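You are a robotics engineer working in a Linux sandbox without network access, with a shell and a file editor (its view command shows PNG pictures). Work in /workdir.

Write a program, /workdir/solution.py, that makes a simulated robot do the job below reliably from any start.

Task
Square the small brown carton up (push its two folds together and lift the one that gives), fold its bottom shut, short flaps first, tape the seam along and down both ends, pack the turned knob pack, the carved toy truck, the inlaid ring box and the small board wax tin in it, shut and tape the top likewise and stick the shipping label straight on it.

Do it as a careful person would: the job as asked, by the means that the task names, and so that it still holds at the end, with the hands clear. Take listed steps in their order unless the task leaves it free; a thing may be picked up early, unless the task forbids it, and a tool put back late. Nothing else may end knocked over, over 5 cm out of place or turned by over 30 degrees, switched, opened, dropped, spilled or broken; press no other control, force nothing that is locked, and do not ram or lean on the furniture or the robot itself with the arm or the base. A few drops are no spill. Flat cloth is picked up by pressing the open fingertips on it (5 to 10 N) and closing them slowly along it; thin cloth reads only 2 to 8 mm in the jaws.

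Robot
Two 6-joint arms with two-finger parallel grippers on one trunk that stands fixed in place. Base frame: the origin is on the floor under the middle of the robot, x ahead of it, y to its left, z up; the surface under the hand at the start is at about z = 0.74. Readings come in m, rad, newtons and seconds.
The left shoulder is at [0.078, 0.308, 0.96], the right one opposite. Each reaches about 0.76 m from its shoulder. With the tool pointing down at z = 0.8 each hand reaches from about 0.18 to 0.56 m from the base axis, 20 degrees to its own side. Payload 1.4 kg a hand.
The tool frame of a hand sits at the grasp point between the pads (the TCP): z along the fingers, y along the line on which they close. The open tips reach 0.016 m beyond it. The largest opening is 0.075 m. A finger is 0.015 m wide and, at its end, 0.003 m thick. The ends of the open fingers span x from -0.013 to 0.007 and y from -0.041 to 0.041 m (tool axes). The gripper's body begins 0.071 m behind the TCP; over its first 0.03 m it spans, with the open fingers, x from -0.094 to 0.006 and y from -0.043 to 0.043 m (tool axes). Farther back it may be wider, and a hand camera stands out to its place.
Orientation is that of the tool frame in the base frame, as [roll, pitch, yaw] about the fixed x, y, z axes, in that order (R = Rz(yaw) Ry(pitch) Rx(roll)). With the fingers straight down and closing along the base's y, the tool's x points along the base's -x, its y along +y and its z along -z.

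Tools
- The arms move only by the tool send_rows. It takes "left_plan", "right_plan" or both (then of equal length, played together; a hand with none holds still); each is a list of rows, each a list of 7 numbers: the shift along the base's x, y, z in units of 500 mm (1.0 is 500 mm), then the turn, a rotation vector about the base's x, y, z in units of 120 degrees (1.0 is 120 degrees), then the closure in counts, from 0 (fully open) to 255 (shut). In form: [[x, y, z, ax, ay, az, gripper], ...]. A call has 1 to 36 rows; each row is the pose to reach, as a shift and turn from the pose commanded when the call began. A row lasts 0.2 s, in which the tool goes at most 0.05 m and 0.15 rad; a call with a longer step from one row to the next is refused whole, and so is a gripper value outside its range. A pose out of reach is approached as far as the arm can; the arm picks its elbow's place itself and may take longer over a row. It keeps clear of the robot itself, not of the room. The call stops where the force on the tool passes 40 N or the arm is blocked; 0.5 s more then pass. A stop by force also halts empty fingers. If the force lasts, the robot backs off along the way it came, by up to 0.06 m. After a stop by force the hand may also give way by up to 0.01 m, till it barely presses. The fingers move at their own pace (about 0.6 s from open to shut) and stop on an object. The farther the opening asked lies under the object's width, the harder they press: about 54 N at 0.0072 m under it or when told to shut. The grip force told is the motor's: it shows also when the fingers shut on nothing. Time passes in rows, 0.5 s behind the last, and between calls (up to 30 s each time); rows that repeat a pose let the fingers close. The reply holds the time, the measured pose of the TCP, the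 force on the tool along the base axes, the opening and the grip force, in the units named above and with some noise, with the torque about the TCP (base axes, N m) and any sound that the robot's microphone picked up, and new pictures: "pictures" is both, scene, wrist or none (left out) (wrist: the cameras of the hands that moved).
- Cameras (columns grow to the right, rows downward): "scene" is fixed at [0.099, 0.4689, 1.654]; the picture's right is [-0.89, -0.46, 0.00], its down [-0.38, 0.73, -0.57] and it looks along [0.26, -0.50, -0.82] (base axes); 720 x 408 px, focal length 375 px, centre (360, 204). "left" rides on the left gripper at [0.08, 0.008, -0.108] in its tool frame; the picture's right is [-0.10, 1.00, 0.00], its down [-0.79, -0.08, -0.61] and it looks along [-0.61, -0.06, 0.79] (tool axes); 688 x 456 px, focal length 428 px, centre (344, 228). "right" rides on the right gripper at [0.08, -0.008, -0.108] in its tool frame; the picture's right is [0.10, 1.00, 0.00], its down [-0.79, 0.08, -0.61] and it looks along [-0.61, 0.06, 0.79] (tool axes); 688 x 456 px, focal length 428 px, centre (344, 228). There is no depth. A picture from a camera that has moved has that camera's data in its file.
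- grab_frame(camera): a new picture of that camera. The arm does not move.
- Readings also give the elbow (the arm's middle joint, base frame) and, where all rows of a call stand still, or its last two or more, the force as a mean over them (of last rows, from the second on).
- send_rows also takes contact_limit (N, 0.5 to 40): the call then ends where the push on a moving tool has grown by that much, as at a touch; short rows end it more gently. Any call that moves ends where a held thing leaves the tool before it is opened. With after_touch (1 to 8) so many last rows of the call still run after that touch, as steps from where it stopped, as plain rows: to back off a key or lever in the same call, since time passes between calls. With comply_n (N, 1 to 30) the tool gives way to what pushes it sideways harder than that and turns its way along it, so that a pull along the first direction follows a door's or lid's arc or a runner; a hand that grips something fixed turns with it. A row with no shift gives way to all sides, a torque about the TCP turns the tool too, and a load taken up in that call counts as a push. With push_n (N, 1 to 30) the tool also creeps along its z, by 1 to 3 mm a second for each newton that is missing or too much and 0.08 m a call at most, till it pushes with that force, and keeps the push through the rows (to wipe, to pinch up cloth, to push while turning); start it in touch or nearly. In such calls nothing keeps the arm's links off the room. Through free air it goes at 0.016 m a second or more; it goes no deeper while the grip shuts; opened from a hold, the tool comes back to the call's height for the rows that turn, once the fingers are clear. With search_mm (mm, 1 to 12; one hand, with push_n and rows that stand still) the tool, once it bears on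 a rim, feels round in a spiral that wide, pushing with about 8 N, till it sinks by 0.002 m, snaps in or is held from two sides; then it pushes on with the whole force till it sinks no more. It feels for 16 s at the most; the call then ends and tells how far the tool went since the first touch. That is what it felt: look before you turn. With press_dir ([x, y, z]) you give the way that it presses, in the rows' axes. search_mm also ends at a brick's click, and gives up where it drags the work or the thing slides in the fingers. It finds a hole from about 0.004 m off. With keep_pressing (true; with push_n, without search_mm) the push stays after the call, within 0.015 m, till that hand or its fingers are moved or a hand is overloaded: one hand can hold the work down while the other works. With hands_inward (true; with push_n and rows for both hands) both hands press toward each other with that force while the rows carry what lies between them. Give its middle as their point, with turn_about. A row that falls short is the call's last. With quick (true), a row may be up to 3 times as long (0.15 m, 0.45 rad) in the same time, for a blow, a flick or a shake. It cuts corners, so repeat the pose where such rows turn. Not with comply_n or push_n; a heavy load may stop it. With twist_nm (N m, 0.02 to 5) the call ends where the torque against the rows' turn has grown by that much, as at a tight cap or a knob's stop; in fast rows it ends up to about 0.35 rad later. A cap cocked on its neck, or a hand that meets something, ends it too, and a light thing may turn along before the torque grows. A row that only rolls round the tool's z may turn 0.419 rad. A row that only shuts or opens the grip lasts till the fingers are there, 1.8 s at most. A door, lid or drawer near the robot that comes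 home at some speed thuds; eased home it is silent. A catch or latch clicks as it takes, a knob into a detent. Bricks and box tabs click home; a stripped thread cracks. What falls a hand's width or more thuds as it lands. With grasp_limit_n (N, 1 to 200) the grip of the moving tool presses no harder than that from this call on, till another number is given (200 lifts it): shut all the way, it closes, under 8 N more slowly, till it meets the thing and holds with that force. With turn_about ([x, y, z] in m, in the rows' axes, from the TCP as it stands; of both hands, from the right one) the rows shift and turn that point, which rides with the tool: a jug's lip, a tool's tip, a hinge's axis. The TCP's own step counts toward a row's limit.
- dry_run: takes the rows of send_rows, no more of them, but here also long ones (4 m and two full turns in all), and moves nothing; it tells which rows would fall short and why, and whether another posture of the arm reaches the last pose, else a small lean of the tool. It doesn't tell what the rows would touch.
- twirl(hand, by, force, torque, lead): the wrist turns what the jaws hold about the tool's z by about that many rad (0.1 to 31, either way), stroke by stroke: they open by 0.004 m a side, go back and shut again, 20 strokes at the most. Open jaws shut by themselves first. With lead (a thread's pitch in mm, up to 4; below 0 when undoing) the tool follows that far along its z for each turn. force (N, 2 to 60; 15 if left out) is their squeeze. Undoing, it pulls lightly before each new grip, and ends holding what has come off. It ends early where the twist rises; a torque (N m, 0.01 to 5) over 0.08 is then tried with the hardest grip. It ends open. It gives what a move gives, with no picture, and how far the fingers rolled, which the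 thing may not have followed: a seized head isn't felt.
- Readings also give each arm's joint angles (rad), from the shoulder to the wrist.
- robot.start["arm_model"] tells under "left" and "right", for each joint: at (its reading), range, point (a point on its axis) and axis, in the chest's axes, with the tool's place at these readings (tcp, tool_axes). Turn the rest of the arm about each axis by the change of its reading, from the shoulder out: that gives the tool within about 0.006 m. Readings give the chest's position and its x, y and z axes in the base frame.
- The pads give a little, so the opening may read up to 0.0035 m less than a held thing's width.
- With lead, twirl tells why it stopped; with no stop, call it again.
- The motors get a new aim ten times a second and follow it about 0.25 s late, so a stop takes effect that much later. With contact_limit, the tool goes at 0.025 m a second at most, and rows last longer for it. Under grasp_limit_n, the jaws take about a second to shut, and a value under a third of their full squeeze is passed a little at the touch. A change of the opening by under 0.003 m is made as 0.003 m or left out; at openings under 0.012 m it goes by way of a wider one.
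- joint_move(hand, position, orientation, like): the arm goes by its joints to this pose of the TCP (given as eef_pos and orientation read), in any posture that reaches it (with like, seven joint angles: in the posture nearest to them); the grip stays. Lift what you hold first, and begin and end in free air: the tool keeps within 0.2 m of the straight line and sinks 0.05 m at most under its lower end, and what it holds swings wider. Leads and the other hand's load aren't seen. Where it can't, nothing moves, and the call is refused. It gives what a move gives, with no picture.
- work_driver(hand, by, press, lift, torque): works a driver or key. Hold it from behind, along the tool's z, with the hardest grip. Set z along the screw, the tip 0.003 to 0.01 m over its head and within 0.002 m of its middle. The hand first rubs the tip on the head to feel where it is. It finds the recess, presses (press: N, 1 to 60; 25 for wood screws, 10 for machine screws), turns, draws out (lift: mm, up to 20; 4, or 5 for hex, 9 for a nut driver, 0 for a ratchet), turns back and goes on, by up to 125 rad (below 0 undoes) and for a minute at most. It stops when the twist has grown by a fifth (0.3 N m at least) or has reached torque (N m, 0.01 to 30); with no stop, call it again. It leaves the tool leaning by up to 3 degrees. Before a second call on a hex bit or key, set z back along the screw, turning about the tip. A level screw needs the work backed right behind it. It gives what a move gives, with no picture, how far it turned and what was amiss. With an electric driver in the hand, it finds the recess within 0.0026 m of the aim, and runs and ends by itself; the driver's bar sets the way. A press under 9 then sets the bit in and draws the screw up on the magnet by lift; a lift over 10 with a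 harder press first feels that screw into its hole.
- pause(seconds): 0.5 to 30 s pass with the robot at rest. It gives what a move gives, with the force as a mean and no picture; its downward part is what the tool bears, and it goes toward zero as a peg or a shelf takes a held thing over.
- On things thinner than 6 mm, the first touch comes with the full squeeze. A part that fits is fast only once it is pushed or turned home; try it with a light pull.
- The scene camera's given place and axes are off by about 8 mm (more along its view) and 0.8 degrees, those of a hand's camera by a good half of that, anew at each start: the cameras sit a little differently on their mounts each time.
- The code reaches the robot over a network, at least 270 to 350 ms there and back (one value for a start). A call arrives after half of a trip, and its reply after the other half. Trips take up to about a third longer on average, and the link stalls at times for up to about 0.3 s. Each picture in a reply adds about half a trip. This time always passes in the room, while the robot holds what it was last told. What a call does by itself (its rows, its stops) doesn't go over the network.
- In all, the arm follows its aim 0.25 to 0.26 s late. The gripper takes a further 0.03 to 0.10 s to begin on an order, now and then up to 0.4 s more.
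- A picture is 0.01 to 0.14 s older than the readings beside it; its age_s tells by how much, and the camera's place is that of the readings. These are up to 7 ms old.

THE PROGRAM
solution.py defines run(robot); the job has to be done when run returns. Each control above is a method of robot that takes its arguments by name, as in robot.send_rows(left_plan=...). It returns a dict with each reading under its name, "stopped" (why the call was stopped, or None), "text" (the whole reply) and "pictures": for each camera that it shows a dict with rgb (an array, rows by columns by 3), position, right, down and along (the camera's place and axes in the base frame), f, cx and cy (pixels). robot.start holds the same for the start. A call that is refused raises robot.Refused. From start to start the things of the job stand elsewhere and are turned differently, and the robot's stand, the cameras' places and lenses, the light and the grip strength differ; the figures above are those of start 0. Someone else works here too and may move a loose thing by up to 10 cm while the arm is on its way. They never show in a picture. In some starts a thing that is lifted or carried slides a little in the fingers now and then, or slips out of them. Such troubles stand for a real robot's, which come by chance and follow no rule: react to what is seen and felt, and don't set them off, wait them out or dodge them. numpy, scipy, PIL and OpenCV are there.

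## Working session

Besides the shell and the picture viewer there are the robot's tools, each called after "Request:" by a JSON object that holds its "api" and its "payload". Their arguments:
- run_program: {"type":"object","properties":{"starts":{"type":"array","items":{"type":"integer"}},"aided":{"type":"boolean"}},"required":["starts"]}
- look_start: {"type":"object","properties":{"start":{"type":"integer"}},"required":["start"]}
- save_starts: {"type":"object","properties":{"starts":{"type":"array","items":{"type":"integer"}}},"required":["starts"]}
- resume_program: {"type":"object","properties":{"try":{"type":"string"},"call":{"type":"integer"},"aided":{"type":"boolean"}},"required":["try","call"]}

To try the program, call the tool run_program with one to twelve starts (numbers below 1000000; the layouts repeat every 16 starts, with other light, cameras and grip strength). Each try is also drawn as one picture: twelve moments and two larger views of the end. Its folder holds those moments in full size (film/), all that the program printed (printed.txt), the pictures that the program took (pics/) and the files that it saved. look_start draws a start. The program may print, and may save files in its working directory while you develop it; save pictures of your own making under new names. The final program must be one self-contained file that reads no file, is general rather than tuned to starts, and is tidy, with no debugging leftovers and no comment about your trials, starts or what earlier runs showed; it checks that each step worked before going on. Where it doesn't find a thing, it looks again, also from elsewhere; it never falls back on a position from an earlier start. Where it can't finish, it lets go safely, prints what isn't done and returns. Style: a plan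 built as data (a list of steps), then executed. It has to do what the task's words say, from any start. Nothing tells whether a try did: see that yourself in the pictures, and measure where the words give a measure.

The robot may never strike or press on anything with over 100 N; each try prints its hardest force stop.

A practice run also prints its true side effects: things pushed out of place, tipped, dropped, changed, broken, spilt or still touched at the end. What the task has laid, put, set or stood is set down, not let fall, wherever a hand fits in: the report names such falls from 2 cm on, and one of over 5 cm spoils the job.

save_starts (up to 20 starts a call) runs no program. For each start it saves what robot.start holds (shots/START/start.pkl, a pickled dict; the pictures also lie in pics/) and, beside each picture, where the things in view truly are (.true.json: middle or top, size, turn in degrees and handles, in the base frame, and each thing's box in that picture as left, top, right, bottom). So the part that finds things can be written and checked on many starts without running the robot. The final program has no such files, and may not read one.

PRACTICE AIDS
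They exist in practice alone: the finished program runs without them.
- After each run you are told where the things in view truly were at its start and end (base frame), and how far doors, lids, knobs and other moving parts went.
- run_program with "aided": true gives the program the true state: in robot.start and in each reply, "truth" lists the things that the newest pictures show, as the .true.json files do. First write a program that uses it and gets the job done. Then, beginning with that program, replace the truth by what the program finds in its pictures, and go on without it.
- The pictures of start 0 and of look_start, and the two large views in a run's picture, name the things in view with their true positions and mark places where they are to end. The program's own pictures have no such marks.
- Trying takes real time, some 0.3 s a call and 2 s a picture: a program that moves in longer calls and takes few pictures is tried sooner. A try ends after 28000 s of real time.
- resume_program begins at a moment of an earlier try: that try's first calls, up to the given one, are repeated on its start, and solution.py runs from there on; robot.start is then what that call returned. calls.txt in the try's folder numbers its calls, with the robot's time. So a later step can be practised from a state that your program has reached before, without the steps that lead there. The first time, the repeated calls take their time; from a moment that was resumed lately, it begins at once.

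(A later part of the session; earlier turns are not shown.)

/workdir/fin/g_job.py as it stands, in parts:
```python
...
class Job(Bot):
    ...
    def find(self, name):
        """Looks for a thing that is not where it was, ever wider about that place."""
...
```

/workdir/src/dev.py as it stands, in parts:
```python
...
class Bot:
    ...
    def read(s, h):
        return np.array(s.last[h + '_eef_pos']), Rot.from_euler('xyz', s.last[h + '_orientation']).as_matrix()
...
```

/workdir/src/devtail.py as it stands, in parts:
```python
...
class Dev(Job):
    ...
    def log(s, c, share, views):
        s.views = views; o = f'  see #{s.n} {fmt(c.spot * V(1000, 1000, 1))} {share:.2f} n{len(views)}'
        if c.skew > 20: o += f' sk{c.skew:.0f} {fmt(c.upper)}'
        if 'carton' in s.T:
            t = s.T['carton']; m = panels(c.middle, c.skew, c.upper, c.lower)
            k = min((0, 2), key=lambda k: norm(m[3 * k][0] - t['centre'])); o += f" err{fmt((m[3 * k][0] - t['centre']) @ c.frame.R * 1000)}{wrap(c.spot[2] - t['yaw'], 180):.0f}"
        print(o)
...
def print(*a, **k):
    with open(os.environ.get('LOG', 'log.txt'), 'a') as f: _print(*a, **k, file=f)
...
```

```bash
cd /workdir; cat fin/f_holds.py
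```

```text
# ---------------------------------------------------------------- how the hands stand to the work

def lack(have, want, unit_of_lack):
    """By how much values fall short of what is wanted, as one number."""
    return norm(np.maximum(want - np.asarray(have), 0)) / unit_of_lack


def between(a, b, share): return a + (b - a) * share


class Room:
    """What a piece of work has to keep clear of: boxes, the table's near edge, the robot with its arms' joint offsets,
    and grasps that were missed."""

    def __init__(self, boxes, near, offsets, missed=()): self.boxes, self.near, self.offsets, self.missed = boxes, near, offsets, missed
    def keeps(self, points, mm): return lack(distance(points, self.boxes), mm / 1000, 0.006)
    def bears(self, points, mm): return lack(np.asarray(points)[..., 0], self.near + mm / 1000, 0.005)

    def strain(self, ways, work=(), mm=7):
        """What stands against the hands being at these waypoints, with the boxes of the work about them."""
        strain, arms = [], []
        for hand, way in ways.items():
            q, margin = way.solve(hand)
            give = jacobian(hand, q, way.pt).T @ way.F / STIFF
            aims = q - self.offsets[hand] + np.outer((0, 1) if way.F.any() else 0, give)
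            arms.append([balls(hand, aim) for aim in aims])
            points = hand_points(way.gap / 1000)
            P = way.p + (points[points[:, 2] < -0.01] - way.pt) @ way.R.T
            strain += [lack(np.r_[margin - 0.02, to_limits(aims).min(0)], 0.14, 0.05), lack(-abs(give), -0.14, 0.02),
                       lack(min(leeway(hand, *arm) for arm in arms[-1]), 0.011, 0.004), lack(arms[-1][0][0][3:5, 0], 0.07, 0.015),
                       lack(P[:, 2], TABLE + 0.008, 0.004), self.keeps(P, 15), lack(distance(P, work), mm / 1000, 0.004),
                       lack(arm_room(hand, q, [*self.boxes, *work]), 0.015, 0.005)]
        return strain + [lack([apart(*a[k], *b[k]) for k in (0, -1)], 0.011, 0.005) for a, b in itertools.combinations(arms, 2)]


class Sweep(Room):
    """Gathers the points near the table that a piece of work passes through."""

    def __init__(self, *holds):
        super().__init__([], 0, dict.fromkeys(HANDS, 0))
        self.points = np.zeros((0, 3))
        for hold in holds: hold.strains(self)

    def keeps(self, points, mm):
        self.points = np.vstack([self.points, points[points[:, 2] < TABLE + 0.09]])
        return 0


class Hold:
    """The hands' waypoints for one piece of work. CHOICES is what is free in them: a likely value and a spread each."""
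    CHOICES = {}

    def __init__(self, x, **given):
        vars(self).update(zip(self.CHOICES, x), choices=x, **given)

    @classmethod
    def suited(cls, room, start=(), **given):
        """The choices that strain the arms least; .left_over tells what strain remains."""
        likely, spread = np.array(list(cls.CHOICES.values()), float).T
        first = (np.r_[start, likely[len(start):]] - likely) / spread + 0.3
        fit = least_squares(lambda u: np.r_[cls(likely + u * spread, **given).strains(room), 0.5 * u], first, max_nfev=25, ftol=0.005)
        hold = cls(likely + fit.x * spread, **given)
        hold.left_over = fit.fun[:-len(likely)].max()
        return hold


class Dragging(Hold):
    """Both fingertips press on the flat carton and slide it towards the spot goal, 40 degrees at a time."""
    CHOICES = dict(way_x=(0, 0.04), way_y=(0, 0.04), way_yaw=(0, 12), left_x=(-30, 40), left_y=(20, 40), left_tilt=(18, 6), left_roll=(0, 30),
                   right_x=(140, 40), right_y=(-20, 40), right_tilt=(8, 8), right_roll=(0, 30))
    MIDDLE, HALF = 75, V(160, 97)       # the x of what is pressed on, and its usable half sizes
    PRESS, PULL = 7, 2.8                # N
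    LOST = V(0.004, 0.004, 3)           # by how much the carton usually falls short of a stroke

    @property
    def part(self): return 1 / math.ceil(abs(self.goal[2] - self.carton.spot[2]) / 40 + 0.01)

    def spot(self, share):
        bulge = V(self.way_x, self.way_y, self.way_yaw) * 4 * share * (1 - share)
        return shifted(between(shifted(self.carton.spot, self.MIDDLE), shifted(self.goal, self.MIDDLE), share) + bulge, -self.MIDDLE)

    def press(self, hand, share, up=0, effort=0, pull=ZERO):
        x, y, tilt, roll = (getattr(self, f'{hand}_{part}') for part in ('x', 'y', 'tilt', 'roll'))
        top = BOARD + WIDTH * sin(self.carton.skew) * min(up / 30, 1) if self.carton.lying else self.carton.rim
        p = on_table(*self.spot(share))(x, y, top + BOARD + up)
        return Way(p, tool(heading(p - shoulder(hand)), tilt, roll), 0, pull - UP * effort * self.PRESS)

    def strains(self, room):
        tips = V((self.left_x, self.left_y), (self.right_x, self.right_y))
        strain = [lack(-outside(tips - V(self.MIDDLE, 0), self.HALF), 0, 5), lack(norm(tips[0] - tips[1]), 150, 15), lack((-self.left_tilt, -self.right_tilt), -28, 2)]
        for share in np.linspace(0, 1, 7)[1:]:
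            carton = self.carton.but(spot=self.spot(share))
            strain += [room.keeps(skin(carton.boxes(), 0.04), 15), room.bears(carton.frame(self.MIDDLE), 60)]
        for share, up in ((0, 30), (0, 0), (self.part / 2, 0), (self.part, 0), (self.part, 30)):
            ways = {hand: self.press(hand, share, up, 1) for hand in HANDS}
            strain += room.strain(ways) + [room.bears([way.p for way in ways.values()], 25)]
        return strain


class Turning(Dragging):
    """The same on the shut upper end of the standing carton."""
    CHOICES = {**Dragging.CHOICES, 'way_x': (0, 0.01), 'way_y': (0, 0.01), 'left_x': (-75, 20), 'left_y': (0, 20), 'right_x': (75, 20), 'right_y': (0, 20)}
    MIDDLE, HALF, PRESS, PULL, LOST = 0, V(90, 45), 4.5, 3.4, V(0.004, 0.004, 7)


class Squaring(Hold):
    """The left fingertip pins the lower layer of the flat carton; the right one lifts the far fold and pushes it over."""
    CHOICES = dict(pin_x=(-25, 18), az=(75, 10), tilt=(35, 3), fold_az=(180, 12), fold_tilt=(29, 3))
    FOLD_Y, OVER = -45, 137

    def pin(self, y, z, push=0):
        at = self.carton.frame
        return Way(at(self.pin_x, y, z), at.R @ tool(self.az, self.tilt, self.az + 3), 0, at.along(0, max(push - 5, 0) / 4, -push))

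    def unpinned(self): return self.pin(-142, 22)

    def fold(self, angle, push=0, out=0):
        at = self.carton.frame; R = at.R @ Ry(-angle)
        r, under = np.interp(angle, (0, 90), (148, 137)) + out, np.interp(angle, (0, 6, 60), (1.5, 7.4, 4))
        force = at.along(-max(sin(angle), angle < 90), 0, cos(angle) * (0.5 if angle < 90 else 1)) * push
        return Way(at(110, self.FOLD_Y, BOARD) + R @ V(r, 0, -under) / 1000, at.R @ tool(self.fold_az, self.fold_tilt, self.fold_az - 90), 0, force)

    def strains(self, room):
        at, pin = self.carton.frame, self.pin(-124, 3, 10)
        strain = [room.bears([at(self.pin_x, -135), at(275, self.FOLD_Y)], 15), room.bears(at(0, 0), 60)]
        for angle in (2, 90, 120, self.OVER):
            boxes = self.carton.but(skew=angle).boxes()
            strain += room.strain({'left': pin, 'right': self.fold(angle, 3)}, boxes, 2) + [room.keeps(skin(boxes, 0.04), 10)]
        return strain + room.strain({'left': self.unpinned(), 'right': self.fold(60)})


class Raising(Hold):
    """The left hand pinches the lying carton's upper long flap, lifts the carton by it and stands it up at the spot goal."""
    CHOICES = dict(x=(0, 25), az=(45, 8), dip=(16, 4), roll=(90, 5), yaw_share=(0.3, 0.3), way_x=(0, 0.04), way_y=(0, 0.04))
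    LAG = 30        # how far the lower end may trail behind, mm

    def state(self, angle):
        """The frame of the carton's middle when it has been turned up by angle."""
        k, height = angle / 90, self.carton.but(lying=False).rim - HEIGHT / 2
        x, y = between(self.carton.middle.origin[:2], self.goal[:2], k) + V(self.way_x, self.way_y) * 4 * k * (1 - k)
        yaw = between(self.carton.spot[2], self.goal[2], k + (self.yaw_share - 0.5) * 4 * k * (1 - k))
        z = height * sin(angle) + (WIDTH / 2 + BOARD) * cos(angle) + np.interp(angle, (0, 20, 80, 90), (0, 14, 20, 0))
        return Frame(on_table(x, y)(0, 0, z), Rz(yaw) @ Rx(90 - angle))

    def bent(self, angle): return np.interp(angle, (0, 30, 80, 90), (self.dip, 2, 4, 0))

    def pinch(self, angle, gap=0):
        middle, bent = self.state(angle), self.bent(angle)
        flap = -bent if angle else self.carton.upper[2]
        hinge = V(self.x + WIDTH / 2 * cos(self.carton.skew), WIDTH / 2 * sin(self.carton.skew) + BOARD / 2, HEIGHT / 2)
        return Way(middle(*hinge + 63 * V(0, -sin(flap), cos(flap))), middle.R @ Rx(-90 - bent) @ tool(self.az, 90, self.roll), gap, pt=ZERO)

    def strains(self, room):
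        strain = []
        for angle in (0, 30, 60, 90):
            middle = self.state(angle); boxes = panels(middle, self.carton.skew, self.carton.upper, self.carton.lower)
            strain += room.strain({'left': self.pinch(angle)}, boxes[:7] + boxes[8:], 3) + [room.bears(middle.origin, 60)]
            points, lag = skin(boxes, 0.04), Rz(middle.spot()[2]) @ V(0, self.LAG / 1000, 0)
            if angle: strain.append(room.keeps(np.vstack([points, points[points[:, 2] < TABLE + 0.08] + lag]), 20))
        return strain + room.strain({'left': self.pinch(0, 40).back(60)}) + room.strain({'left': self.pinch(90, 40).back(45)})


class Shifting(Raising):
    """The same pinch moves the standing carton to the spot goal. While it stands on its flaps it is lifted a little."""
    LAG = 0

    def bent(self, angle): return 0

    def state(self, angle):
        at, lift = on_table(*between(self.carton.spot, self.goal, angle / 90)), 12 * (0 < angle < 90 and self.carton.lower.min() < 45)
        return Frame(at(0, 0, self.carton.rim - HEIGHT / 2 + lift), at.R)


class Folding(Hold):
    """Both hands push a pair of facing flaps in, so that their pushes on the light carton cancel.

    CREASE is the greatest torque that such a flap takes, in N mm. It is pushed to the angle DEEP, the fingers aiming
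    PAST degrees farther since they give, and springs back to REST. A flap that is folded already is braced against
    BRACE mm from its hinge.
    """

    def hinge(self, hand):
        """The frame of a hand's flap: x along the hinge, y into the carton, z up."""
        at, k = self.carton.frame, self.FLAPS[hand]
        R, reach = at.R @ Rz(90 * k), LENGTH / 2 if k % 2 else WIDTH / 2
        return Frame(at.origin + R @ V(self.shift * (1 if k < 2 else -1), -reach - BOARD / 2, self.carton.rim - BOARD * (k % 2)) / 1000, R)

    def reach(self, angle): return np.interp(angle, (30, min(self.DEEP, 130)), (60, self.r))

    def push(self, hand, angle, effort=0, out=0, shear=0, lift=0):
        """The fingertip on a flap at this angle. An effort of 1 is the force that the crease usually takes."""
        hinge, along, normal = self.hinge(hand), V(0, sin(angle), cos(angle)), V(0, -cos(angle), sin(angle))
        inward, aside, yaw, back = (getattr(self, f'{hand}_{part}', 0) for part in ('inward', 'aside', 'yaw', 'back'))
        R = hinge.R @ Rx(inward - np.interp(angle, (85, 130), (0, back))) @ Ry(aside) @ Rz(yaw) @ DOWN
        force = effort * self.CREASE * np.interp(angle, (0, 10, 24, 45, 80, 110), (0.2, 0.55, 1, 1, 0.65, 0.45)) / self.reach(angle)
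        return Way(hinge(*along * (self.reach(angle) + lift) + normal * (3.5 + out)), R, 0, hinge.along(*-force * normal - V(shear, 0, 0)))

    def brace(self, hand, effort):
        """The fingertip on a folded flap, which it presses flat so that the carton stays while the other flap is pushed."""
        return self.push(hand, 90, lift=self.BRACE - self.reach(90)).but(F=self.hinge(hand).along(0, 2.5, -14) * effort)

    def felt(self, hand, arm):
        """How far a hand has folded its flap, with what effort, and by how much its tip has sunk towards the hinge."""
        _, y, z = self.hinge(hand).local(arm.pose()[0])
        angle = heading((z, y)) + 4; usual = self.push(hand, angle, 1).F
        return angle, arm.exerts() @ usual / (usual @ usual), self.reach(angle) - math.hypot(y, z)

    def folded(self, angle): return self.carton.with_flaps(list(self.FLAPS.values()), angle)

    def strains(self, room):
        boxes = self.carton.boxes()
        strain = [room.bears(corners(boxes[::3]).mean(1), 10), room.keeps(skin(boxes[::3], 0.04), 20)]
        for angle, effort, out in ((0, 0, 20), (52, 1.2, 0), (82, 1.2, 0), (self.DEEP, 1, 0))[:3 + (self.DEEP > 90)]:
            ways = {hand: self.push(hand, angle, effort, out) for hand in HANDS}
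            flaps = enumerate(self.folded(angle).boxes()[1::3])
            work = [backed(flap, 25) if k in self.FLAPS.values() else backed(backed(flap, -90), self.CLEAR) for k, flap in flaps if k in self.FLAPS.values() or k % 2 == 0]
            strain += room.strain(ways, work, 3)
        return strain


class ShortFolding(Folding):
    CHOICES = dict(shift=(20, 15), r=(39, 4), left_inward=(18, 10), left_aside=(-3, 10), left_yaw=(-20, 30), left_back=(18, 8),
                   right_inward=(-4, 10), right_aside=(-10, 10), right_yaw=(-108, 40), right_back=(14, 8))
    FLAPS, CREASE, DEEP, PAST, REST, BRACE, CLEAR = {'left': 3, 'right': 1}, 320, 147, 9, 84, 8, 9
    SHELL = np.vstack([finger_points(0, side, range(22, 62, 3)) for side in (-1, 1)]) - TIP

    def strains(self, room):
        flaps, deepest = self.folded(self.DEEP - 9).boxes()[1::3], {k: self.push(hand, self.DEEP - 9) for hand, k in self.FLAPS.items()}
        return super().strains(room) + [lack(distance(way.p + self.SHELL @ way.R.T, [backed(flaps[k], 25)]).min(), 0.001, 0.0015) for k, way in deepest.items()]


class LongFolding(Folding):
    CHOICES = dict(shift=(0, 12), r=(52, 3), left_inward=(35, 8), left_aside=(15, 12), left_yaw=(-80, 40),
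                   right_inward=(38, 8), right_aside=(0, 12), right_yaw=(-45, 40))
    FLAPS, CREASE, DEEP, PAST, REST, BRACE, CLEAR = {'left': 2, 'right': 0}, 470, 84, 0, 50, 52, 4


class Taping(Hold):
    """The right hand rolls the gun up the carton's +x wall, along the seam and down the other wall, and tips it to cut.
    The left hand first keeps the long flaps shut, and then steadies the carton from beside the tape."""
    CHOICES = dict(rise=(80, 4), fall=(40, 1), shut_x=(-55, 12), shut_tilt=(24, 5), steady_x=(-10, 25), steady_y=(50, 5),
                   steady_az=(-40, 25), steady_tilt=(25, 5), steady_roll=(-40, 40))
    LOW, END, PAUSE = 66, LENGTH / 2 + BOARD + 10, 52       # the roller: how far down the walls, x at the walls, x while the left hand shifts
    CUT, GIVE = 20, 7       # the tipping that brings the blade to the wall; how far gun and fingers give under the roller's push, mm
    ROLLER_AT, off = GUN_GRIP.local(ROLLER / 1000) / 1000, ZERO     # off: by how much the roller has been felt to stand off, mm

    def roller(self, x, down, force=ZERO, tipped=0):
        """The roller at x, down mm below where it rolls on the top. The gun leans up from the seam less and less."""
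        at, lean = self.carton.frame, np.interp(x, (-115, self.PAUSE), (self.fall, self.rise)) + tipped
        p = at(*self.off + V(x, 0, self.carton.rim + BOARD + 10 - down))
        return Way(p, at.R @ Ry(lean) @ Rx(90) @ GUN_GRIP.R, 0, at.R @ force, self.ROLLER_AT)

    def miss(self, arm):
        """How far an arm's roller stands from its goal, along the carton's axes."""
        return (arm.pose(self.ROLLER_AT)[0] - arm.goal(self.ROLLER_AT).p) @ self.carton.frame.R * 1000

    def shut(self, up, gap, force=ZERO):
        at = self.carton.frame
        return Way(at(self.shut_x, 0, self.carton.rim + BOARD + up), at.R @ tool(0, self.shut_tilt), gap, at.R @ force)

    def steady(self, up, force=ZERO):
        at = self.carton.frame
        return Way(at(self.steady_x, self.steady_y, self.carton.rim + BOARD + up),
                   at.R @ tool(self.steady_az, self.steady_tilt, self.steady_roll), 0, at.R @ force)

    def gun(self, way):
        R = way.R @ GUN_GRIP.R.T
        return Frame(way.p - R @ ROLLER / 1000, R)

    def strains(self, room):
        shut, steady, push = self.shut(0, 40, V(3, 0, -16)), self.steady(0, V(-3, 0, -16)), V(5.5, 0, 0)
        strain = room.strain({'left': self.shut(50, 75)})
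        midway = self.roller(self.PAUSE, 0, -5 * UP)
        for left, right in ((shut, self.roller(self.END + 20, self.LOW)), (shut, self.roller(self.END, 0, -push)), (self.shut(25, 40), midway),
                            (self.steady(30), midway), (steady, self.roller(-30, 0, -6 * UP)), (steady, self.roller(-self.END, 0, push)),
                            (steady, self.roller(-self.END, self.LOW, push)), (steady, self.roller(-self.END - 12, 30)),
                            (steady, self.roller(-self.END - 22, self.LOW, ZERO, self.CUT))):
            gun = self.gun(right); points = gun.origin + GUN_SKIN @ gun.R.T / 1000
            strain += room.strain({'left': left, 'right': right}) + [room.keeps(points, 15), lack(distance(points, [SHELF]), 0.02, 0.005)]
            strain.append(lack(distance(left.p + (hand_points(left.gap / 1000) - TIP) @ left.R.T, gun_boxes(gun)), 0.012, 0.004))
        return strain


class Tipping(Hold):
    """Both hands squeeze the shut end of the carton, each with one open finger, and lay it down at the spot goal."""
    CHOICES = dict(lean=(45, 3), first=(50, 5), last=(-15, 5))

    def laid(self): return Carton(self.goal, skew=90, lower=self.carton.upper)

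    def squeeze(self, hand, angle, force=0, out=0):
        s = SIDE[hand]
        at = on_table(*between(shifted(self.carton.spot, 0, -48), shifted(self.goal, 0, -6), angle / 90))
        R = at.R @ Rx(between(self.first, self.last, angle / 90)) @ tool(90 - 90 * s, self.lean, -90 * s)
        z = 126 * sin(angle) + 120 * cos(angle) + 12 * sin(2 * angle)
        finger = TIP - V(0, 0.0375, 0) * np.sign(R[:, 1] @ at.along(s))
        return Way(at(-s * (LENGTH / 2 + BOARD + out), 0, z), R, 75, at.along(s * force), finger)

    def strains(self, room):
        walls = self.carton.boxes()[::3]
        strain = [room.bears(corners(walls).mean(1), 10), room.keeps(skin(walls + self.laid().boxes(), 0.04), 20)]
        for angle, out in ((0, 25), (0, 0), (45, 0), (90, 0), (90, 25)):
            strain += room.strain({hand: self.squeeze(hand, angle, 7 * (out == 0), out) for hand in HANDS})
        return strain


class Labelling(Hold):
    """The left hand pinches the jutting end of the label at the spot feeder, peels it off and lays it along the carton's seam.
    The right fingertip keeps it there while the left fingers let go."""
    CHOICES = dict(x=(0, 6), az=(0, 14), dip=(15, 4), lay_dip=(33, 3), dab_az=(130, 25), dab_tilt=(18, 5), dab_roll=(90, 40))
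    HALF = LABEL[1] / 2
    aside, askew = 0, 0     # by how much the held label has been seen to be off, in mm and degrees

    def pinch(self, at, back, up, dip, gap=0):
        """The fingers on the end of a label, which is back mm behind the frame at and up mm above it."""
        return Way(at(self.x, -back, up), at.R @ Rx(-dip) @ tool(90 + self.az, 90, self.roll), gap, pt=ZERO)

    def peel(self, share, gap=0):
        back, up, dip = (np.interp(share, (0, 0.5, 1), marks) for marks in ((self.HALF, 50, 60), (4, 35, 85), (self.dip, 28, 28)))
        return self.pinch(on_table(*self.feeder), back, LABEL_HEIGHT + up, dip, gap)

    def lay(self, angle, gap=0):
        """The label's far end lies in its place, and the held one is raised about it by this angle."""
        at, back = self.carton.frame, (LABEL[1] - 2) * cos(angle)
        end = Frame(at(self.HALF - back, -self.aside, self.carton.rim + BOARD), at.R @ Rz(-90 - self.askew))
        return self.pinch(end, 0, LABEL[1] * sin(angle), self.lay_dip, gap)

    def hanging(self, x):
        """The label as a box while it hangs over the carton: its held end's place, and its turn and slope."""
        end = Frame(self.carton.frame(*x[:3]), self.carton.frame.R @ Rz(x[3]) @ Ry(x[4]))
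        return [end.box((self.HALF, 0, 0), LABEL, Rz(90))]

    def dab(self, x, y, up=0, force=0):
        at = self.carton.frame
        return Way(at(x, y, self.carton.rim + BOARD + up), at.R @ tool(self.dab_az, self.dab_tilt, self.dab_roll), 0, -UP * force)

    def strains(self, room):
        boxes = self.carton.boxes()
        strain = [room.bears(corners(boxes[::3]).mean(1), 10), room.keeps(skin(boxes[::3], 0.04), 20)]
        for way in (self.peel(0, 30).back(40), self.peel(0, 30), self.peel(1)):
            strain += room.strain({'left': way}, boxes, 12)
        for ways in ({'left': self.lay(55)}, {'left': self.lay(7), 'right': self.dab(25, 0, 0, 6)}, {'left': self.lay(7, 8).back(35)},
                     {'right': self.dab(-50, 28, 0, 6)}, {'right': self.dab(50, 28, 0, 6)}):
            strain += room.strain(ways, boxes, 2)
        return strain


class Arrangement(Hold):
    """Where the carton lies to be squared, where it stands to be shut and taped, and where it is tipped and laid down."""
    PARTS = (Squaring, Raising, ShortFolding, LongFolding, Taping, Tipping, Raising, ShortFolding, LongFolding, Taping)
    CHOICES = dict(flat_x=(0.44, 0.04), flat_y=(-0.1, 0.04), flat_yaw=(-85, 12), x=(0.42, 0.04), y=(-0.12, 0.04), yaw=(-35, 12),
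                   tip_x=(0, 0.025), tip_y=(0, 0.025), tip_yaw=(-40, 12), laid_x=(0, 25), laid_y=(-20, 25), laid_yaw=(-5, 10),
                   **{f'{k} {name}': choice for k, part in enumerate(PARTS) for name, choice in part.CHOICES.items()})

    def __init__(self, x, **given):
        super().__init__(x, **given)
        self.flat, self.standing = V(self.flat_x, self.flat_y, self.flat_yaw), V(self.x, self.y, self.yaw)
        self.tipping = self.standing + V(self.tip_x, self.tip_y, self.tip_yaw)
        self.laid = shifted(self.tipping, self.laid_x, self.laid_y, self.laid_yaw)

    def holds(self):
        shut, ends = V(90, 90, 90, 90), V(0, 85, 0, 85)
        inverted, upright = Carton(self.standing, False, 90), Carton(self.standing, False, 90, lower=shut)
        cartons = (Carton(self.flat), Carton(self.flat, skew=87), inverted, inverted.but(upper=ends), inverted,
                   inverted.but(spot=self.tipping, upper=shut), Carton(self.laid, skew=90, lower=shut), upright, upright.but(upper=ends), upright)
        for k, (part, carton) in enumerate(zip(self.PARTS, cartons)):
            x = [getattr(self, f'{k} {name}') for name in part.CHOICES]
            goal = {Raising: self.standing, Tipping: self.laid}.get(part, carton.spot)
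            yield (k, *x, *carton.spot, *goal), part(x, carton=carton, goal=goal)

    def to_come(self, carton):
        """The holds of the work that is still to be done on a carton in this state."""
        return [hold for _, hold in self.holds()][((2, 0), (7, 6))[int(carton.lower.min() > 45)][carton.lying]:]

    def strains(self, room):
        for key, hold in self.holds():
            if key not in self.known: self.known[key] = hold.strains(room)
        return [s for key, _ in self.holds() for s in self.known[key]]
```

```bash
cd /workdir; sed -n 75,530p runs/100_start51/log.txt | grep -v "NOTE None" | grep -E "see #|Squaring|ledge|TROUBLE|NOTE|lW|^    [0-9]" | cut -c1-200 | head -120
```

```text
#190 l[-94 -60 4] F[1 1 -8] r[139 -23 8] F[0 0 -8] lW=2 c[428 -189 742]-91/0
#191 l[-7 -73 6] F[2 2 -7] r[226 -19 8] F[3 0 -8] lW=2 c[421 -269 742]-86/0
#192 l[-6 -74 6] F[4 3 -8] r[226 -19 8] F[2 0 -8] lW=2 c[421 -270 742]-86/0
#196 l[2 -75 72] F[-0 -0 1] r[224 -17 73] F[0 -0 1] lW=2 c[420 -268 742]-86/0
  see #205 [420 -272 -86] 0.94 n5 err[4 -0 -0]-0
  Squaring -36 27 30 168 28 | 1.0
  ledge -117 [1.1 1.4 1.5 1.4 1.1 1.2 1.0 1.1 1.5 3.1 3.1 3.9]
#234 l[-37 -125 1] F[1 3 -14] lW=3 c[420 -268 742]-86/0
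    0 0.7
#236 r[257 -44 7] F[-1 -0 -1] lW=5 c[420 -268 742]-86/0
#237 r[234 -43 77] F[-2 -0 0] lW=34 c[421 -268 742]-86/0
#238 r[6 -46 103] F[-0 -1 -1] lW=10 c[423 -185 742]-86/0
  see #246 [432 -187 -86] 0.61 n3 err[3 9 -0]-0
#250 l[-91 -53 4] F[1 1 -7] r[141 -28 8] F[0 0 -8] lW=2 c[423 -184 742]-87/0
#251 l[-7 -67 5] F[1 3 -7] r[229 -60 9] F[2 3 -8] lW=2 c[407 -272 742]-90/0
#253 l[-7 -66 6] F[4 5 -8] r[229 -60 9] F[1 2 -8] lW=2 c[408 -272 742]-91/0
#254 l[-6 -60 6] F[4 4 -8] r[229 -60 9] F[1 2 -8] lW=2 c[411 -274 742]-92/0
  see #265 [411 -277 -92] 0.93 n5 err[3 -0 -0]-0
  Squaring -38 27 26 180 29 | 1.2
  Squaring -38 27 26 180 29 | 1.2
  ledge -117 [1.0 0.9 1.1 0.8 0.8 1.2 0.9 1.0 1.1 0.7 3.8 8.7]
#296 l[-40 -124 1] F[0 2 -13] lW=3 c[411 -273 742]-92/0
    2 0.6
#299 r[237 -42 68] F[-3 -0 0] lb=2 lW=30 c[411 -273 742]-92/0
#300 r[7 -45 97] F[-1 -0 -2] lW=8 c[424 -188 742]-92/0
  see #308 [427 -198 -93] 0.57 n3 err[9 3 -0]-1
#313 l[-91 -52 4] F[1 1 -8] r[140 -21 8] F[0 0 -8] lW=2 c[424 -188 742]-92/0
#314 l[-4 -66 6] F[2 3 -8] r[225 -8 8] F[2 2 -8] lW=2 c[416 -266 742]-86/0
#319 l[-2 -67 48] F[-1 -0 2] r[222 -7 54] F[0 -0 0] lW=2 c[415 -264 742]-86/0
  see #328 [415 -267 -86] 0.97 n5 err[3 -1 -0]0
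  Squaring -24 22 31 171 28 | 1.7
  ledge -115 [1.7 1.3 1.3 1.9 1.6 1.6 1.4 1.4 1.6 1.4 3.7 4.3 4.4]
#359 l[-27 -122 1] F[1 3 -13] lW=3 c[417 -264 742]-86/0
    0 1.1
#361 r[257 -45 6] F[-1 0 -1] lW=5 c[417 -264 742]-86/0
#362 r[243 -37 63] F[-3 -1 3] fb=-3 lb=5 lW=24 c[419 -262 745]-85/1
#363 r[6 -46 102] F[-0 -0 -2] lW=7 c[426 -187 742]-87/0
  see #375 [434 -192 -87] 0.75 n2 err[6 8 -0]0
#380 l[-93 -49 4] F[0 0 -7] r[140 -25 7] F[0 0 -7] lW=2 c[426 -187 742]-87/0
#381 l[-14 -65 5] F[1 3 -8] r[220 -63 8] F[-0 4 -8] lW=2 c[405 -271 742]-93/0
#382 l[-13 -64 5] F[2 4 -8] r[220 -63 8] F[-0 4 -8] lW=2 c[405 -271 742]-92/0
#383 l[-13 -63 5] F[3 4 -8] r[220 -62 8] F[-0 5 -8] lW=2 c[406 -271 742]-92/0
#384 l[-11 -57 6] F[3 4 -7] r[221 -58 8] F[-0 5 -8] lW=2 c[411 -273 742]-93/0
#386 l[-6 -64 48] F[-0 0 1] r[223 -57 54] F[-0 0 -0] lW=2 c[410 -271 742]-93/0
  see #395 [410 -274 -93] 0.93 n5 err[3 -0 -0]-0
  Squaring -36 28 26 180 29 | 1.2
  Squaring -36 28 26 180 29 | 1.2
  ledge -117 [0.9 1.2 0.9 0.6 0.7 0.6 0.8 0.6 0.9 0.8 3.8 9.0]
#426 l[-36 -125 0] F[0 3 -13] lW=3 c[410 -270 742]-93/0
    2 0.4
#429 r[236 -45 68] F[-3 0 1] lb=2 lW=30 c[411 -269 742]-93/0
#430 r[4 -47 95] F[1 -0 1] lW=8 c[421 -190 742]-93/0
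  see #438 [430 -195 -93] 0.77 n3 err[5 9 -0]-0
  TROUBLE #438 square: the carton does not open
  see #450 [425 -192 -91] 0.55 n5 err[1 4 -0]2
#455 l[-96 -54 4] F[1 1 -8] r[139 -24 8] F[0 1 -9] lW=2 c[420 -189 742]-93/0
#456 l[-7 -64 6] F[2 3 -8] r[229 -17 8] F[2 3 -9] lW=2 c[416 -273 742]-88/0
#458 l[8 -56 10] F[2 2 -6] r[230 -14 8] F[1 3 -9] lW=2 c[418 -274 743]-88/1
#459 l[8 -57 8] F[2 1 -5] r[229 -13 8] F[1 3 -9] lW=2 c[418 -274 742]-88/0
#461 l[6 -59 66] F[1 1 -2] r[226 -13 55] F[0 1 -1] lW=2 c[417 -273 742]-88/0
  see #470 [416 -276 -88] 0.94 n5 err[3 -1 -0]0
  Squaring -41 27 28 172 28 | 1.2
  ledge -117 [1.7 1.6 1.6 1.6 1.4 1.8 1.6 1.5 1.4 3.6 4.5 9.2]
#503 l[-51 -125 1] F[-1 2 -12] lW=3 c[417 -272 742]-88/0
    3.5 0.9
#505 r[255 -45 4] F[-2 0 0] lW=4 c[417 -272 742]-88/0
#506 r[236 -43 70] F[-2 0 1] lW=31 c[418 -272 742]-88/0
#507 r[4 -48 99] F[0 1 -1] lW=12 c[424 -188 742]-88/0
  see #515 [425 -196 -88] 0.35 n3 err[8 1 -0]-0
  see #526 [425 -192 -88] 0.85 n8 err[4 1 -0]-0
#531 l[-101 -66 4] F[2 2 -9] r[141 -24 8] F[0 1 -9] lW=2 c[423 -188 742]-88/0
#532 l[-17 -66 6] F[2 2 -8] r[227 -35 8] F[3 1 -8] lW=2 c[422 -272 742]-90/0
#533 l[-13 -66 6] F[4 3 -7] r[227 -35 8] F[2 1 -9] lW=2 c[422 -273 742]-90/0
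#534 l[1 -61 8] F[3 1 -5] r[228 -35 8] F[2 2 -9] lW=2 c[423 -273 742]-90/0
#535 l[-4 -61 7] F[-1 -1 -4] r[227 -35 9] F[0 1 -7] lW=2 c[422 -273 742]-90/0
#536 l[-2 -66 86] F[0 0 -1] r[224 -32 76] F[0 1 -1] lW=2 c[422 -271 742]-90/0
  see #545 [423 -276 -91] 0.98 n5 err[5 1 -0]-1
  Squaring -38 31 29 175 29 | 2.7
  ledge -119 [1.7 1.7 2.0 1.6 1.6 1.4 1.1 1.6 1.1 4.0 9.5]
#580 l[-42 -147 24] F[1 1 -1] lW=2 c[421 -270 742]-90/0
  see #589 [423 -273 -91] 0.95 n5 err[3 2 -0]-1
  Squaring -42 33 27 176 29 | 2.8
  ledge -119 [1.1 1.3 1.3 1.5 1.1 1.1 1.2 0.6 1.0 4.4 8.3]
#620 l[-50 -128 0] F[-0 2 -12] lW=3 c[421 -270 742]-90/0
    3.5 0.3
#623 r[237 -43 67] F[-3 0 2] lW=30 c[422 -269 742]-90/0
#624 r[4 -47 94] F[0 0 -0] lW=10 c[426 -197 742]-90/0
  see #632 [438 -200 -90] 0.64 n3 err[3 12 -0]-0
#637 l[-95 -34 3] F[1 1 -7] r[140 -23 8] F[0 1 -9] lW=2 c[426 -196 742]-90/0
#638 l[-24 -55 4] F[2 3 -7] r[214 -36 8] F[3 3 -9] lW=2 c[408 -266 742]-88/0
#639 l[-17 -53 5] F[3 3 -6] r[218 -32 8] F[3 3 -9] lW=2 c[411 -270 742]-87/0
#640 l[-11 -55 6] F[4 3 -6] r[220 -30 8] F[2 3 -9] lW=2 c[412 -272 742]-86/0
#642 l[-9 -51 60] F[0 1 -1] r[214 -32 51] F[0 0 -0] lW=2 c[411 -271 742]-86/0
  see #651 [411 -274 -87] 0.97 n5 err[3 0 -0]-1
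  Squaring -43 24 27 172 29 | 1.5
  ledge -117 [1.6 1.7 1.4 1.5 2.0 1.4 1.1 1.4 1.2 4.1 4.1 9.5]
#684 l[-52 -125 1] F[-1 2 -12] lW=3 c[411 -270 742]-87/0
    3.5 0.9
#687 r[235 -44 72] F[-2 0 1] lW=32 c[411 -270 742]-86/0
#688 r[3 -48 98] F[1 1 -0] lW=10 c[416 -185 742]-89/0
  see #696 [419 -194 -89] 0.41 n3 err[10 3 -0]-0
  TROUBLE #696 square: the left hand finds no free way
  see #708 [419 -189 -89] 0.43 n5 err[4 2 -0]-0
  see #720 [420 -188 -88] 0.31 n10 err[3 4 -0]1
  see #731 [417 -189 -89] 0.82 n15 err[4 1 -0]0
#736 l[-98 -52 4] F[3 1 -8] r[139 -24 8] F[0 1 -9] lW=2 c[415 -185 742]-89/0
#737 l[-5 -49 6] F[4 2 -7] r[233 -14 8] F[1 3 -9] lW=2 c[425 -273 742]-87/0
#740 l[6 -39 82] F[2 -0 -2] r[228 -13 71] F[0 0 -0] lW=2 c[424 -272 742]-87/0
  see #749 [424 -276 -87] 0.95 n5 err[4 -0 -0]-0
  Squaring -37 29 30 168 28 | 1.1
  ledge -121 [1.9 1.8 2.1 2.0 1.7 1.6 1.7 1.9 4.4 10.1]
#776 l[-44 -126 1] F[-0 2 -12] lW=3 c[424 -272 742]-87/0
    2 0.7
#779 r[237 -43 67] F[-3 0 1] lW=30 c[425 -271 742]-87/0
#780 r[4 -48 96] F[-0 0 -2] lW=11 c[431 -192 742]-89/0
  see #792 [437 -194 -88] 0.56 n2 err[2 6 -0]1
#799 l[-91 -53 4] F[1 1 -8] r[142 -23 7] F[0 0 -8] lW=2 c[431 -191 742]-89/0
#800 l[-8 -68 6] F[-2 2 -7] r[227 -57 8] F[-3 2 -8] lW=2 c[410 -281 742]-93/0
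#804 l[-9 -70 46] F[-1 0 1] r[224 -53 52] F[-1 0 -0] lW=2 c[409 -277 742]-92/0
  see #813 [409 -280 -93] 0.94 n5 err[3 1 -0]-1
```

```bash
cd /workdir; ls runs/100_start51 | head -30; ls runs/100_start51/film; cat src/devtail.py
```

```text
calls.txt
fail.pkl
film
film.png
log.txt
pics
printed.txt
s1.pkl
s2.pkl
solution.py
00_0s.png
01_220s.png
02_651s.png
03_923s.png
04_1446s.png
05_1895s.png
06_2213s.png
07_2475s.png
08_2826s.png
09_3110s.png
10_3309s.png
11_3384s.png

# ======== dev
import os, pickle, resource, sys, time
def fmt(v, k=0): return '[' + ' '.join(f'{x:.{k}f}' for x in v) + ']'
def _slim(v):
    w = copy.copy(v)
    for k in ('light', 'strength', 'hue', 'brown', 'hidden'): vars(w).pop(k, None)
    return w
FOLDS = True
class Dev(Job):
    n = 0; T = {}; trace = False; shots = []
    def call(s, name, **a):
        r = Job.call(s, name, **a); s.n += 1
        if r.get('truth'): s.T = {**s.T, **{t['name'].replace('small brown ', ''): t for t in r['truth']}}
        if r.get('stopped') or 'out of reach' in r.get('text', ''): print(f'  #{s.n} NOTE', str(r['stopped'])[:90], [l[:120] for l in r['text'].split('\n') if 'reach' in l])
        s.sounds = [l for l in r.get('text', '').split('\n') if l.startswith('heard')]
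        if s.sounds and not s.trace: print(f'  #{s.n}', *s.sounds)
        if name == 'joint_move': print(f'  #{s.n} realigned', a['hand'])
        return r
    def move(s, ways, **k):
        ok = Job.move(s, ways, **k)
        if s.trace and not any(w.joints for ws in ways.values() for w in (ws if isinstance(ws, list) else [ws])): s.say({h: (w[-1] if isinstance(w, list) else w).pt for h, w in ways.items()})
        return ok
    def log(s, c, share, views):
        s.views = views; o = f'  see #{s.n} {fmt(c.spot * V(1000, 1000, 1))} {share:.2f} n{len(views)}'
        if c.skew > 20: o += f' sk{c.skew:.0f} {fmt(c.upper)}'
        if 'carton' in s.T:
            t = s.T['carton']; m = panels(c.middle, c.skew, c.upper, c.lower)
            k = min((0, 2), key=lambda k: norm(m[3 * k][0] - t['centre'])); o += f" err{fmt((m[3 * k][0] - t['centre']) @ c.frame.R * 1000)}{wrap(c.spot[2] - t['yaw'], 180):.0f}"
        print(o)
    def log_layout(s, plans): a = s.layout; print('  layout', *[fmt(x * [1000, 1000, 1]) for x in (a.flat, a.standing, a.tipping, a.laid)], fmt([p.left_over for p in plans], 1))
    def log_hold(s, h): print(' ', type(h).__name__, ' '.join(f'{getattr(h, n):.{0 if abs(c[1]) > 1 else 2}f}' for n, c in h.CHOICES.items()), f'| {h.left_over:.1f}')
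    def log_choice(s, name, b):
        t = f'  {name[:4]} #{s.n} {b[0]:.1f} ' + (f'{b[1][0]}{deg(math.acos(-b[2].R[2, 2])):.0f}' + fmt(s.spots[name] * V(1000, 1000, 1)) + fmt(b[3] * V(1000, 1000, 1)) if len(b) > 1 else '')
        if t != getattr(s, 'said', ''): print(t)
        s.said = t
    def log_fold(s, a, f, k):
        if FOLDS: print(' ', fmt(a), fmt(f, 1), fmt(k), *[f"{t['now']:.0f}" for n, t in sorted(s.T.items()) if 'now' in t and 'flap' in n and 8 < t['now'] and abs(t['now'] - 90) > .35], end=';')
    def log_text(s, t): 'by_right' in t or 'direct' in t or print(' ', t)
    def shot(s, im):
        s.shots = s.shots + [cv2.resize(np.ascontiguousarray(im), (344, 228), interpolation=cv2.INTER_AREA)]
        rows = [np.hstack((s.shots + [s.shots[0] * 0] * 3)[k:k + 4]) for k in range(0, len(s.shots), 4)]; cv2.imwrite('peek.png', np.vstack(rows)[..., ::-1])
    def log_tape(s, c, views):
        print('  tape', fmt(c, 2), s.state()); at = s.carton.frame; e = 113.5
        u, y = np.meshgrid(np.arange(-200, 201, 1.), np.arange(-75, 76, 1.)); X = at.origin + np.stack([np.clip(u, -e, e), y, s.carton.rim + BOARD - np.maximum(abs(u) - e, 0)], -1) @ at.R.T / 1000
        N = np.stack([np.sign(u) * (abs(u) > e), 0 * u, 1. * (abs(u) <= e)], -1) @ at.R.T; out = np.zeros((*u.shape, 3))
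        for m in (u < -e, abs(u) <= e, u > e):
            def worth(v): d = v.p - X[m]; return np.nan_to_num(laid_on(v, v.light * 0 + 1, X) [m] * (d * N[m]).sum(-1) / norm(d, axis=-1)).mean()
            v = max(views, key=worth); uv = v.px(X).astype('float32'); im = cv2.remap(v.rgb, uv[..., 0], uv[..., 1], cv2.INTER_LINEAR)[m].astype(float)
            out[m] = im * 150 / np.percentile(im.max(1), 60).clip(10)
        for k in range(0, 81, 20): out[:8, [int(200 + e + k), int(200 - e - k)]] = 255
        s.shot(out.clip(0, 255).astype('uint8'))
    def log_hang(s, x, share, views, boxes):
        t = s.T.get('shipping label'); print('  hang', fmt(x, 1), f'{share:.2f}', t and wrap(t['yaw'] + 90 - s.T['carton']['yaw'], 180))
        for v in views:
            im = v.rgb.copy(); cv2.polylines(im, [cv2.convexHull(v.px(corners(boxes)[0]).astype('int32'))], True, (255, 0, 255)); s.shot(im)
    def say(s, pts):
        o = f'#{s.n}'; at = s.carton.frame
        for h, pt in pts.items():
            a = s.arms[h]; o += f" {h[0]}{fmt(at.local(a.pose(pt)[0]))} F{fmt(a.exerts(pt) @ at.R)}" + (f' g{a.gap:.0f}' if 0.5 < a.gap < 73 else '')
        now = s.state(); print(o, now if now != getattr(s, 'was', '') else '', *s.sounds); s.was = now
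    def state(s):
        T = s.T
        o = ' '.join(f"{''.join(w[0] for w in n.split()[1:-1])}{'W' if 'wall' in n else ''}={t['now']:.0f}" for n, t in sorted(T.items()) if 'now' in t and abs(t['now']) >= 1.5 and n not in ('carton back wall', 'carton right wall') and (s.carton.lower.min() < 45 or 'bottom' not in n))
        if 'carton' in T: o += f" c{fmt(V(*T['carton']['centre']) * 1000)}{T['carton']['yaw']:.0f}/{T['carton']['tilt']}"
        return o
def _enc(o):
    if isinstance(o, (Arm, Eyes, Carton, Frame, Way, View, Hold)): return ('@', type(o).__name__, {k: _enc(v) for k, v in vars(_slim(o) if isinstance(o, View) else o).items() if k != 'bot'})
    if isinstance(o, dict): return {k: _enc(v) for k, v in o.items()}
    if isinstance(o, (list, tuple)): return type(o)(map(_enc, o))
    return o
def _dec(o):
    if isinstance(o, tuple) and len(o) == 3 and isinstance(o[0], str) and o[0] == '@':
        x = object.__new__(globals()[o[1]]); vars(x).update(_dec(o[2])); return x
    if isinstance(o, dict): return {k: _dec(v) for k, v in o.items()}
    if isinstance(o, (list, tuple)): return type(o)(map(_dec, o))
    return o
def save_state(job, path, views=False):
    pickle.dump(_enc({k: v for k, v in vars(job).items() if k not in ('robot', 'reply', 'left', 'right', 'trace', 'shots') and (views or k != 'views')}), open(path, 'wb'))
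def load_state(path, robot=None):
    job = Dev(robot) if robot else object.__new__(Dev)
    vars(job).update(_dec(pickle.load(open(path, 'rb')))); job.eyes.bot = job; job.left, job.right = job.arms['left'], job.arms['right']
    job.heard = ''; vars(job).setdefault('holding', {}); vars(job).setdefault('doubts', []); vars(job).setdefault('missed', [])
    if job.layout and hasattr(job.layout, '8 lean'):
        L = job.layout; old = {'5': '8', '6': '9', '7': '5', '8': '6', '9': '7'}
        job.layout = Arrangement([getattr(L, old.get(n[0], n[0]) + n[1:], c[0]) for n, c in Arrangement.CHOICES.items()], known={})
    if robot:
        for a in job.arms.values(): a.take(robot.start)
    return job
_print, _t0 = print, time.time()
def print(*a, **k):
    with open(os.environ.get('LOG', 'log.txt'), 'a') as f: _print(*a, **k, file=f)
if os.getcwd() == '/workdir' and os.path.basename(sys.argv[0]) != 'solution.py' and 'TOOLS' in globals(): print = _print
def run(robot):
    import traceback
    job = load_state(f'/workdir/runs/{RESUME}/s{FIRST}.pkl', robot) if RESUME else Dev(robot)
    for k, (what, *step) in enumerate(PLAN):
        if not FIRST <= k <= LAST: continue
        job.trace = k in TRACE; t = time.process_time()
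        try: ok = work(job, *step)
        except Exception: ok = False; job.trouble = traceback.format_exc()[-700:]
        if not ok:
            print(f'FAILED {k} {what} #{job.n}:', job.trouble); _print(f'FAILED {k} {what} #{job.n}:', job.trouble); save_state(job, 'fail.pkl', True); return
        save_state(job, f's{k + 1}.pkl', True); vars(job).pop('views', None)
        print(f'{k} {what} #{job.n} cpu{time.process_time() - t:.0f} real{time.time() - _t0:.0f} m{resource.getrusage(0).ru_maxrss // 1024}', job.state() if job.trace else '')
    _print('done')
```

```bash
cd /workdir; for d in runs/09[5-9]_start* runs/100_start*; do [ -f $d/log.txt ] || continue; python3 - $d <<'E'
import sys,re
L=open(sys.argv[1]+'/log.txt').read().split('\n')
n=0
for i,l in enumerate(L):
    if l.startswith('  ledge'):
        n+=1
        if n>2: break
        sq=[x for x in L[max(0,i-6):i] if 'Squaring' in x]
        o=sys.argv[1][5:]+' '+(sq[-1][11:] if sq else '')+' | '+l[8:13]+l[l.rfind('[')+1:][-17:]
        for x in L[i+1:i+14]:
            if re.match(r'#\d+ l\[',x) and 'F[' in x and '-1' in x.split('F')[1] and 'pin' not in o: o+=' pin'+x[x.find('['):x.find(']',x.find('F'))+1]
            if re.match(r'    \d',x): o+=' b'+x.strip()
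            if x.startswith('  see'): o+=' '+' '.join(x.split()[2:5])+(' OK' if ' sk' in x else ' FAIL'); break
        print(o)
E
done
```

```text
099_start24 -25 75 35 179 29 | 1.2 | -121  2.4 3.7 5.2 9.6] b2 1.5 [466 -133 -89] OK
099_start26 -33 60 37 138 27 | 0.4 | -119  3.6 4.8 4.9 4.7] b0 1.6 [452 -113 -62] OK
099_start27 -32 72 35 180 29 | 0.1 | -121  1.4 1.2 4.0 8.2] b2 1.1 [463 -241 -110] OK
099_start28 -27 73 35 165 28 | 2.4 | -121  1.0 2.7 3.5 7.9] b2 0.7 [473 -173 -83] OK
099_start29 -23 31 32 158 28 | 3.2 | -121  3.3 6.5 6.5 6.3] b0 4.5 [397 -148 -69] FAIL
099_start30 -26 63 30 180 29 | 0.4 | -117  1.2 2.8 3.7 7.8] b2 1.8 [456 -94 -90] OK
099_start31 -11 79 33 180 29 | 1.8 | -119  7.0 8.7 9.6 9.9] b0 7.5 [450 -93 -78] OK
099_start32 -12 75 33 160 28 | 0.3 | -123  5.4 6.7 6.7 8.1] b0 5.7 [451 -95 -70] OK
099_start35 -61 26 30 153 27 | 0.9 | -121 .2 -2.2 -2.2 1.8] b3.5 -5.0 [429 -274 -79] OK
099_start36 -25 75 35 180 29 | 0.0 | -119  2.1 4.4 5.1 8.8] b2 3.3 [501 -95 -90] OK
099_start37 -4 49 35 154 23 | 3.2 | -117  5.6 8.8 8.2 8.2] b0 5.8 [436 -146 -70] OK
099_start41 -25 75 35 180 29 | 0.2 | -119  0.8 2.0 4.0 8.6] b2 0.3 [481 -160 -88] OK
100_start45 -25 75 35 180 29 | 1.4 | -119  2.2 4.9 5.0 9.6] pin[-28 -125 2] F[0 2 -12] b3.5 1.6 [458 -247 -105] OK
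100_start47 -8 79 33 180 29 | 0.9 | -119  6.3 8.7 9.1 8.7] pin[-8 -122 6] F[0 3 -13] b0 5.9 [445 -90 -77] OK
100_start49 -32 62 32 176 29 | 1.0 | -121 3.4 4.9 5.9 10.1] pin[-33 -126 1] F[-0 2 -12] b2 1.3 [462 -230 -89] OK
100_start50 -25 75 35 180 29 | 0.0 | -119 4.9 6.5 6.3 11.7] pin[-24 -124 4] F[-0 2 -13] b2 3.5 [493 -167 -91] OK
100_start51 -38 28 29 175 29 | 1.1 | -123  1.1 3.5 4.0 8.9] pin[-40 -127 0] F[-0 2 -12] b3.5 0.4 [440 -193 -90] FAIL
100_start51 -36 27 30 168 28 | 1.0 | -117  1.5 3.1 3.1 3.9] pin[-37 -125 1] F[1 3 -14] b0 0.7 [432 -187 -86] FAIL
100_start52 -25 75 35 180 29 | 0.0 | -119  1.9 4.9 5.0 9.5] pin[-26 -124 2] F[-0 2 -12] b2 2.0 [508 -74 -86] OK
100_start53 7 43 40 147 21 | 0.7 | -121  5.8 8.0 7.9 8.4] pin[6 -122 5] F[0 2 -14] b0 5.4 [423 -134 -61] OK
100_start54 -25 75 35 180 29 | 1.2 | -121  4.1 5.8 7.0 7.0] pin[-24 -124 4] F[0 3 -13] b0 3.5 [460 -194 -93] OK
100_start55 -25 75 35 180 29 | 1.8 | -117 3.6 5.4 6.3 10.4] pin[-26 -122 3] F[-0 2 -13] b2 3.0 [476 -93 -86] OK
100_start56 26 63 20 191 29 | 0.7 | -117 0.8 3.5 4.1 11.0] pin[22 -125 1] F[0 2 -12] b3.5 0.6 [439 -37 -87] FAIL
100_start56 -25 75 35 174 29 | 1.0 | -117 1.8 3.5 4.4 10.2] pin[-28 -128 0] F[-0 3 -11] b3.5 0.3 [470 -91 -78] OK
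100_start57 -25 75 35 180 29 | 0.0 | -119  1.9 4.7 4.6 9.0] pin[-24 -125 1] F[-0 2 -12] b2 1.1 [489 -157 -92] OK
100_start59 -25 75 35 180 29 | 2.3 | -119 5.2 7.2 7.6 12.4] pin[-24 -124 4] F[0 3 -13] b2 4.4 [490 -236 -105] OK
```

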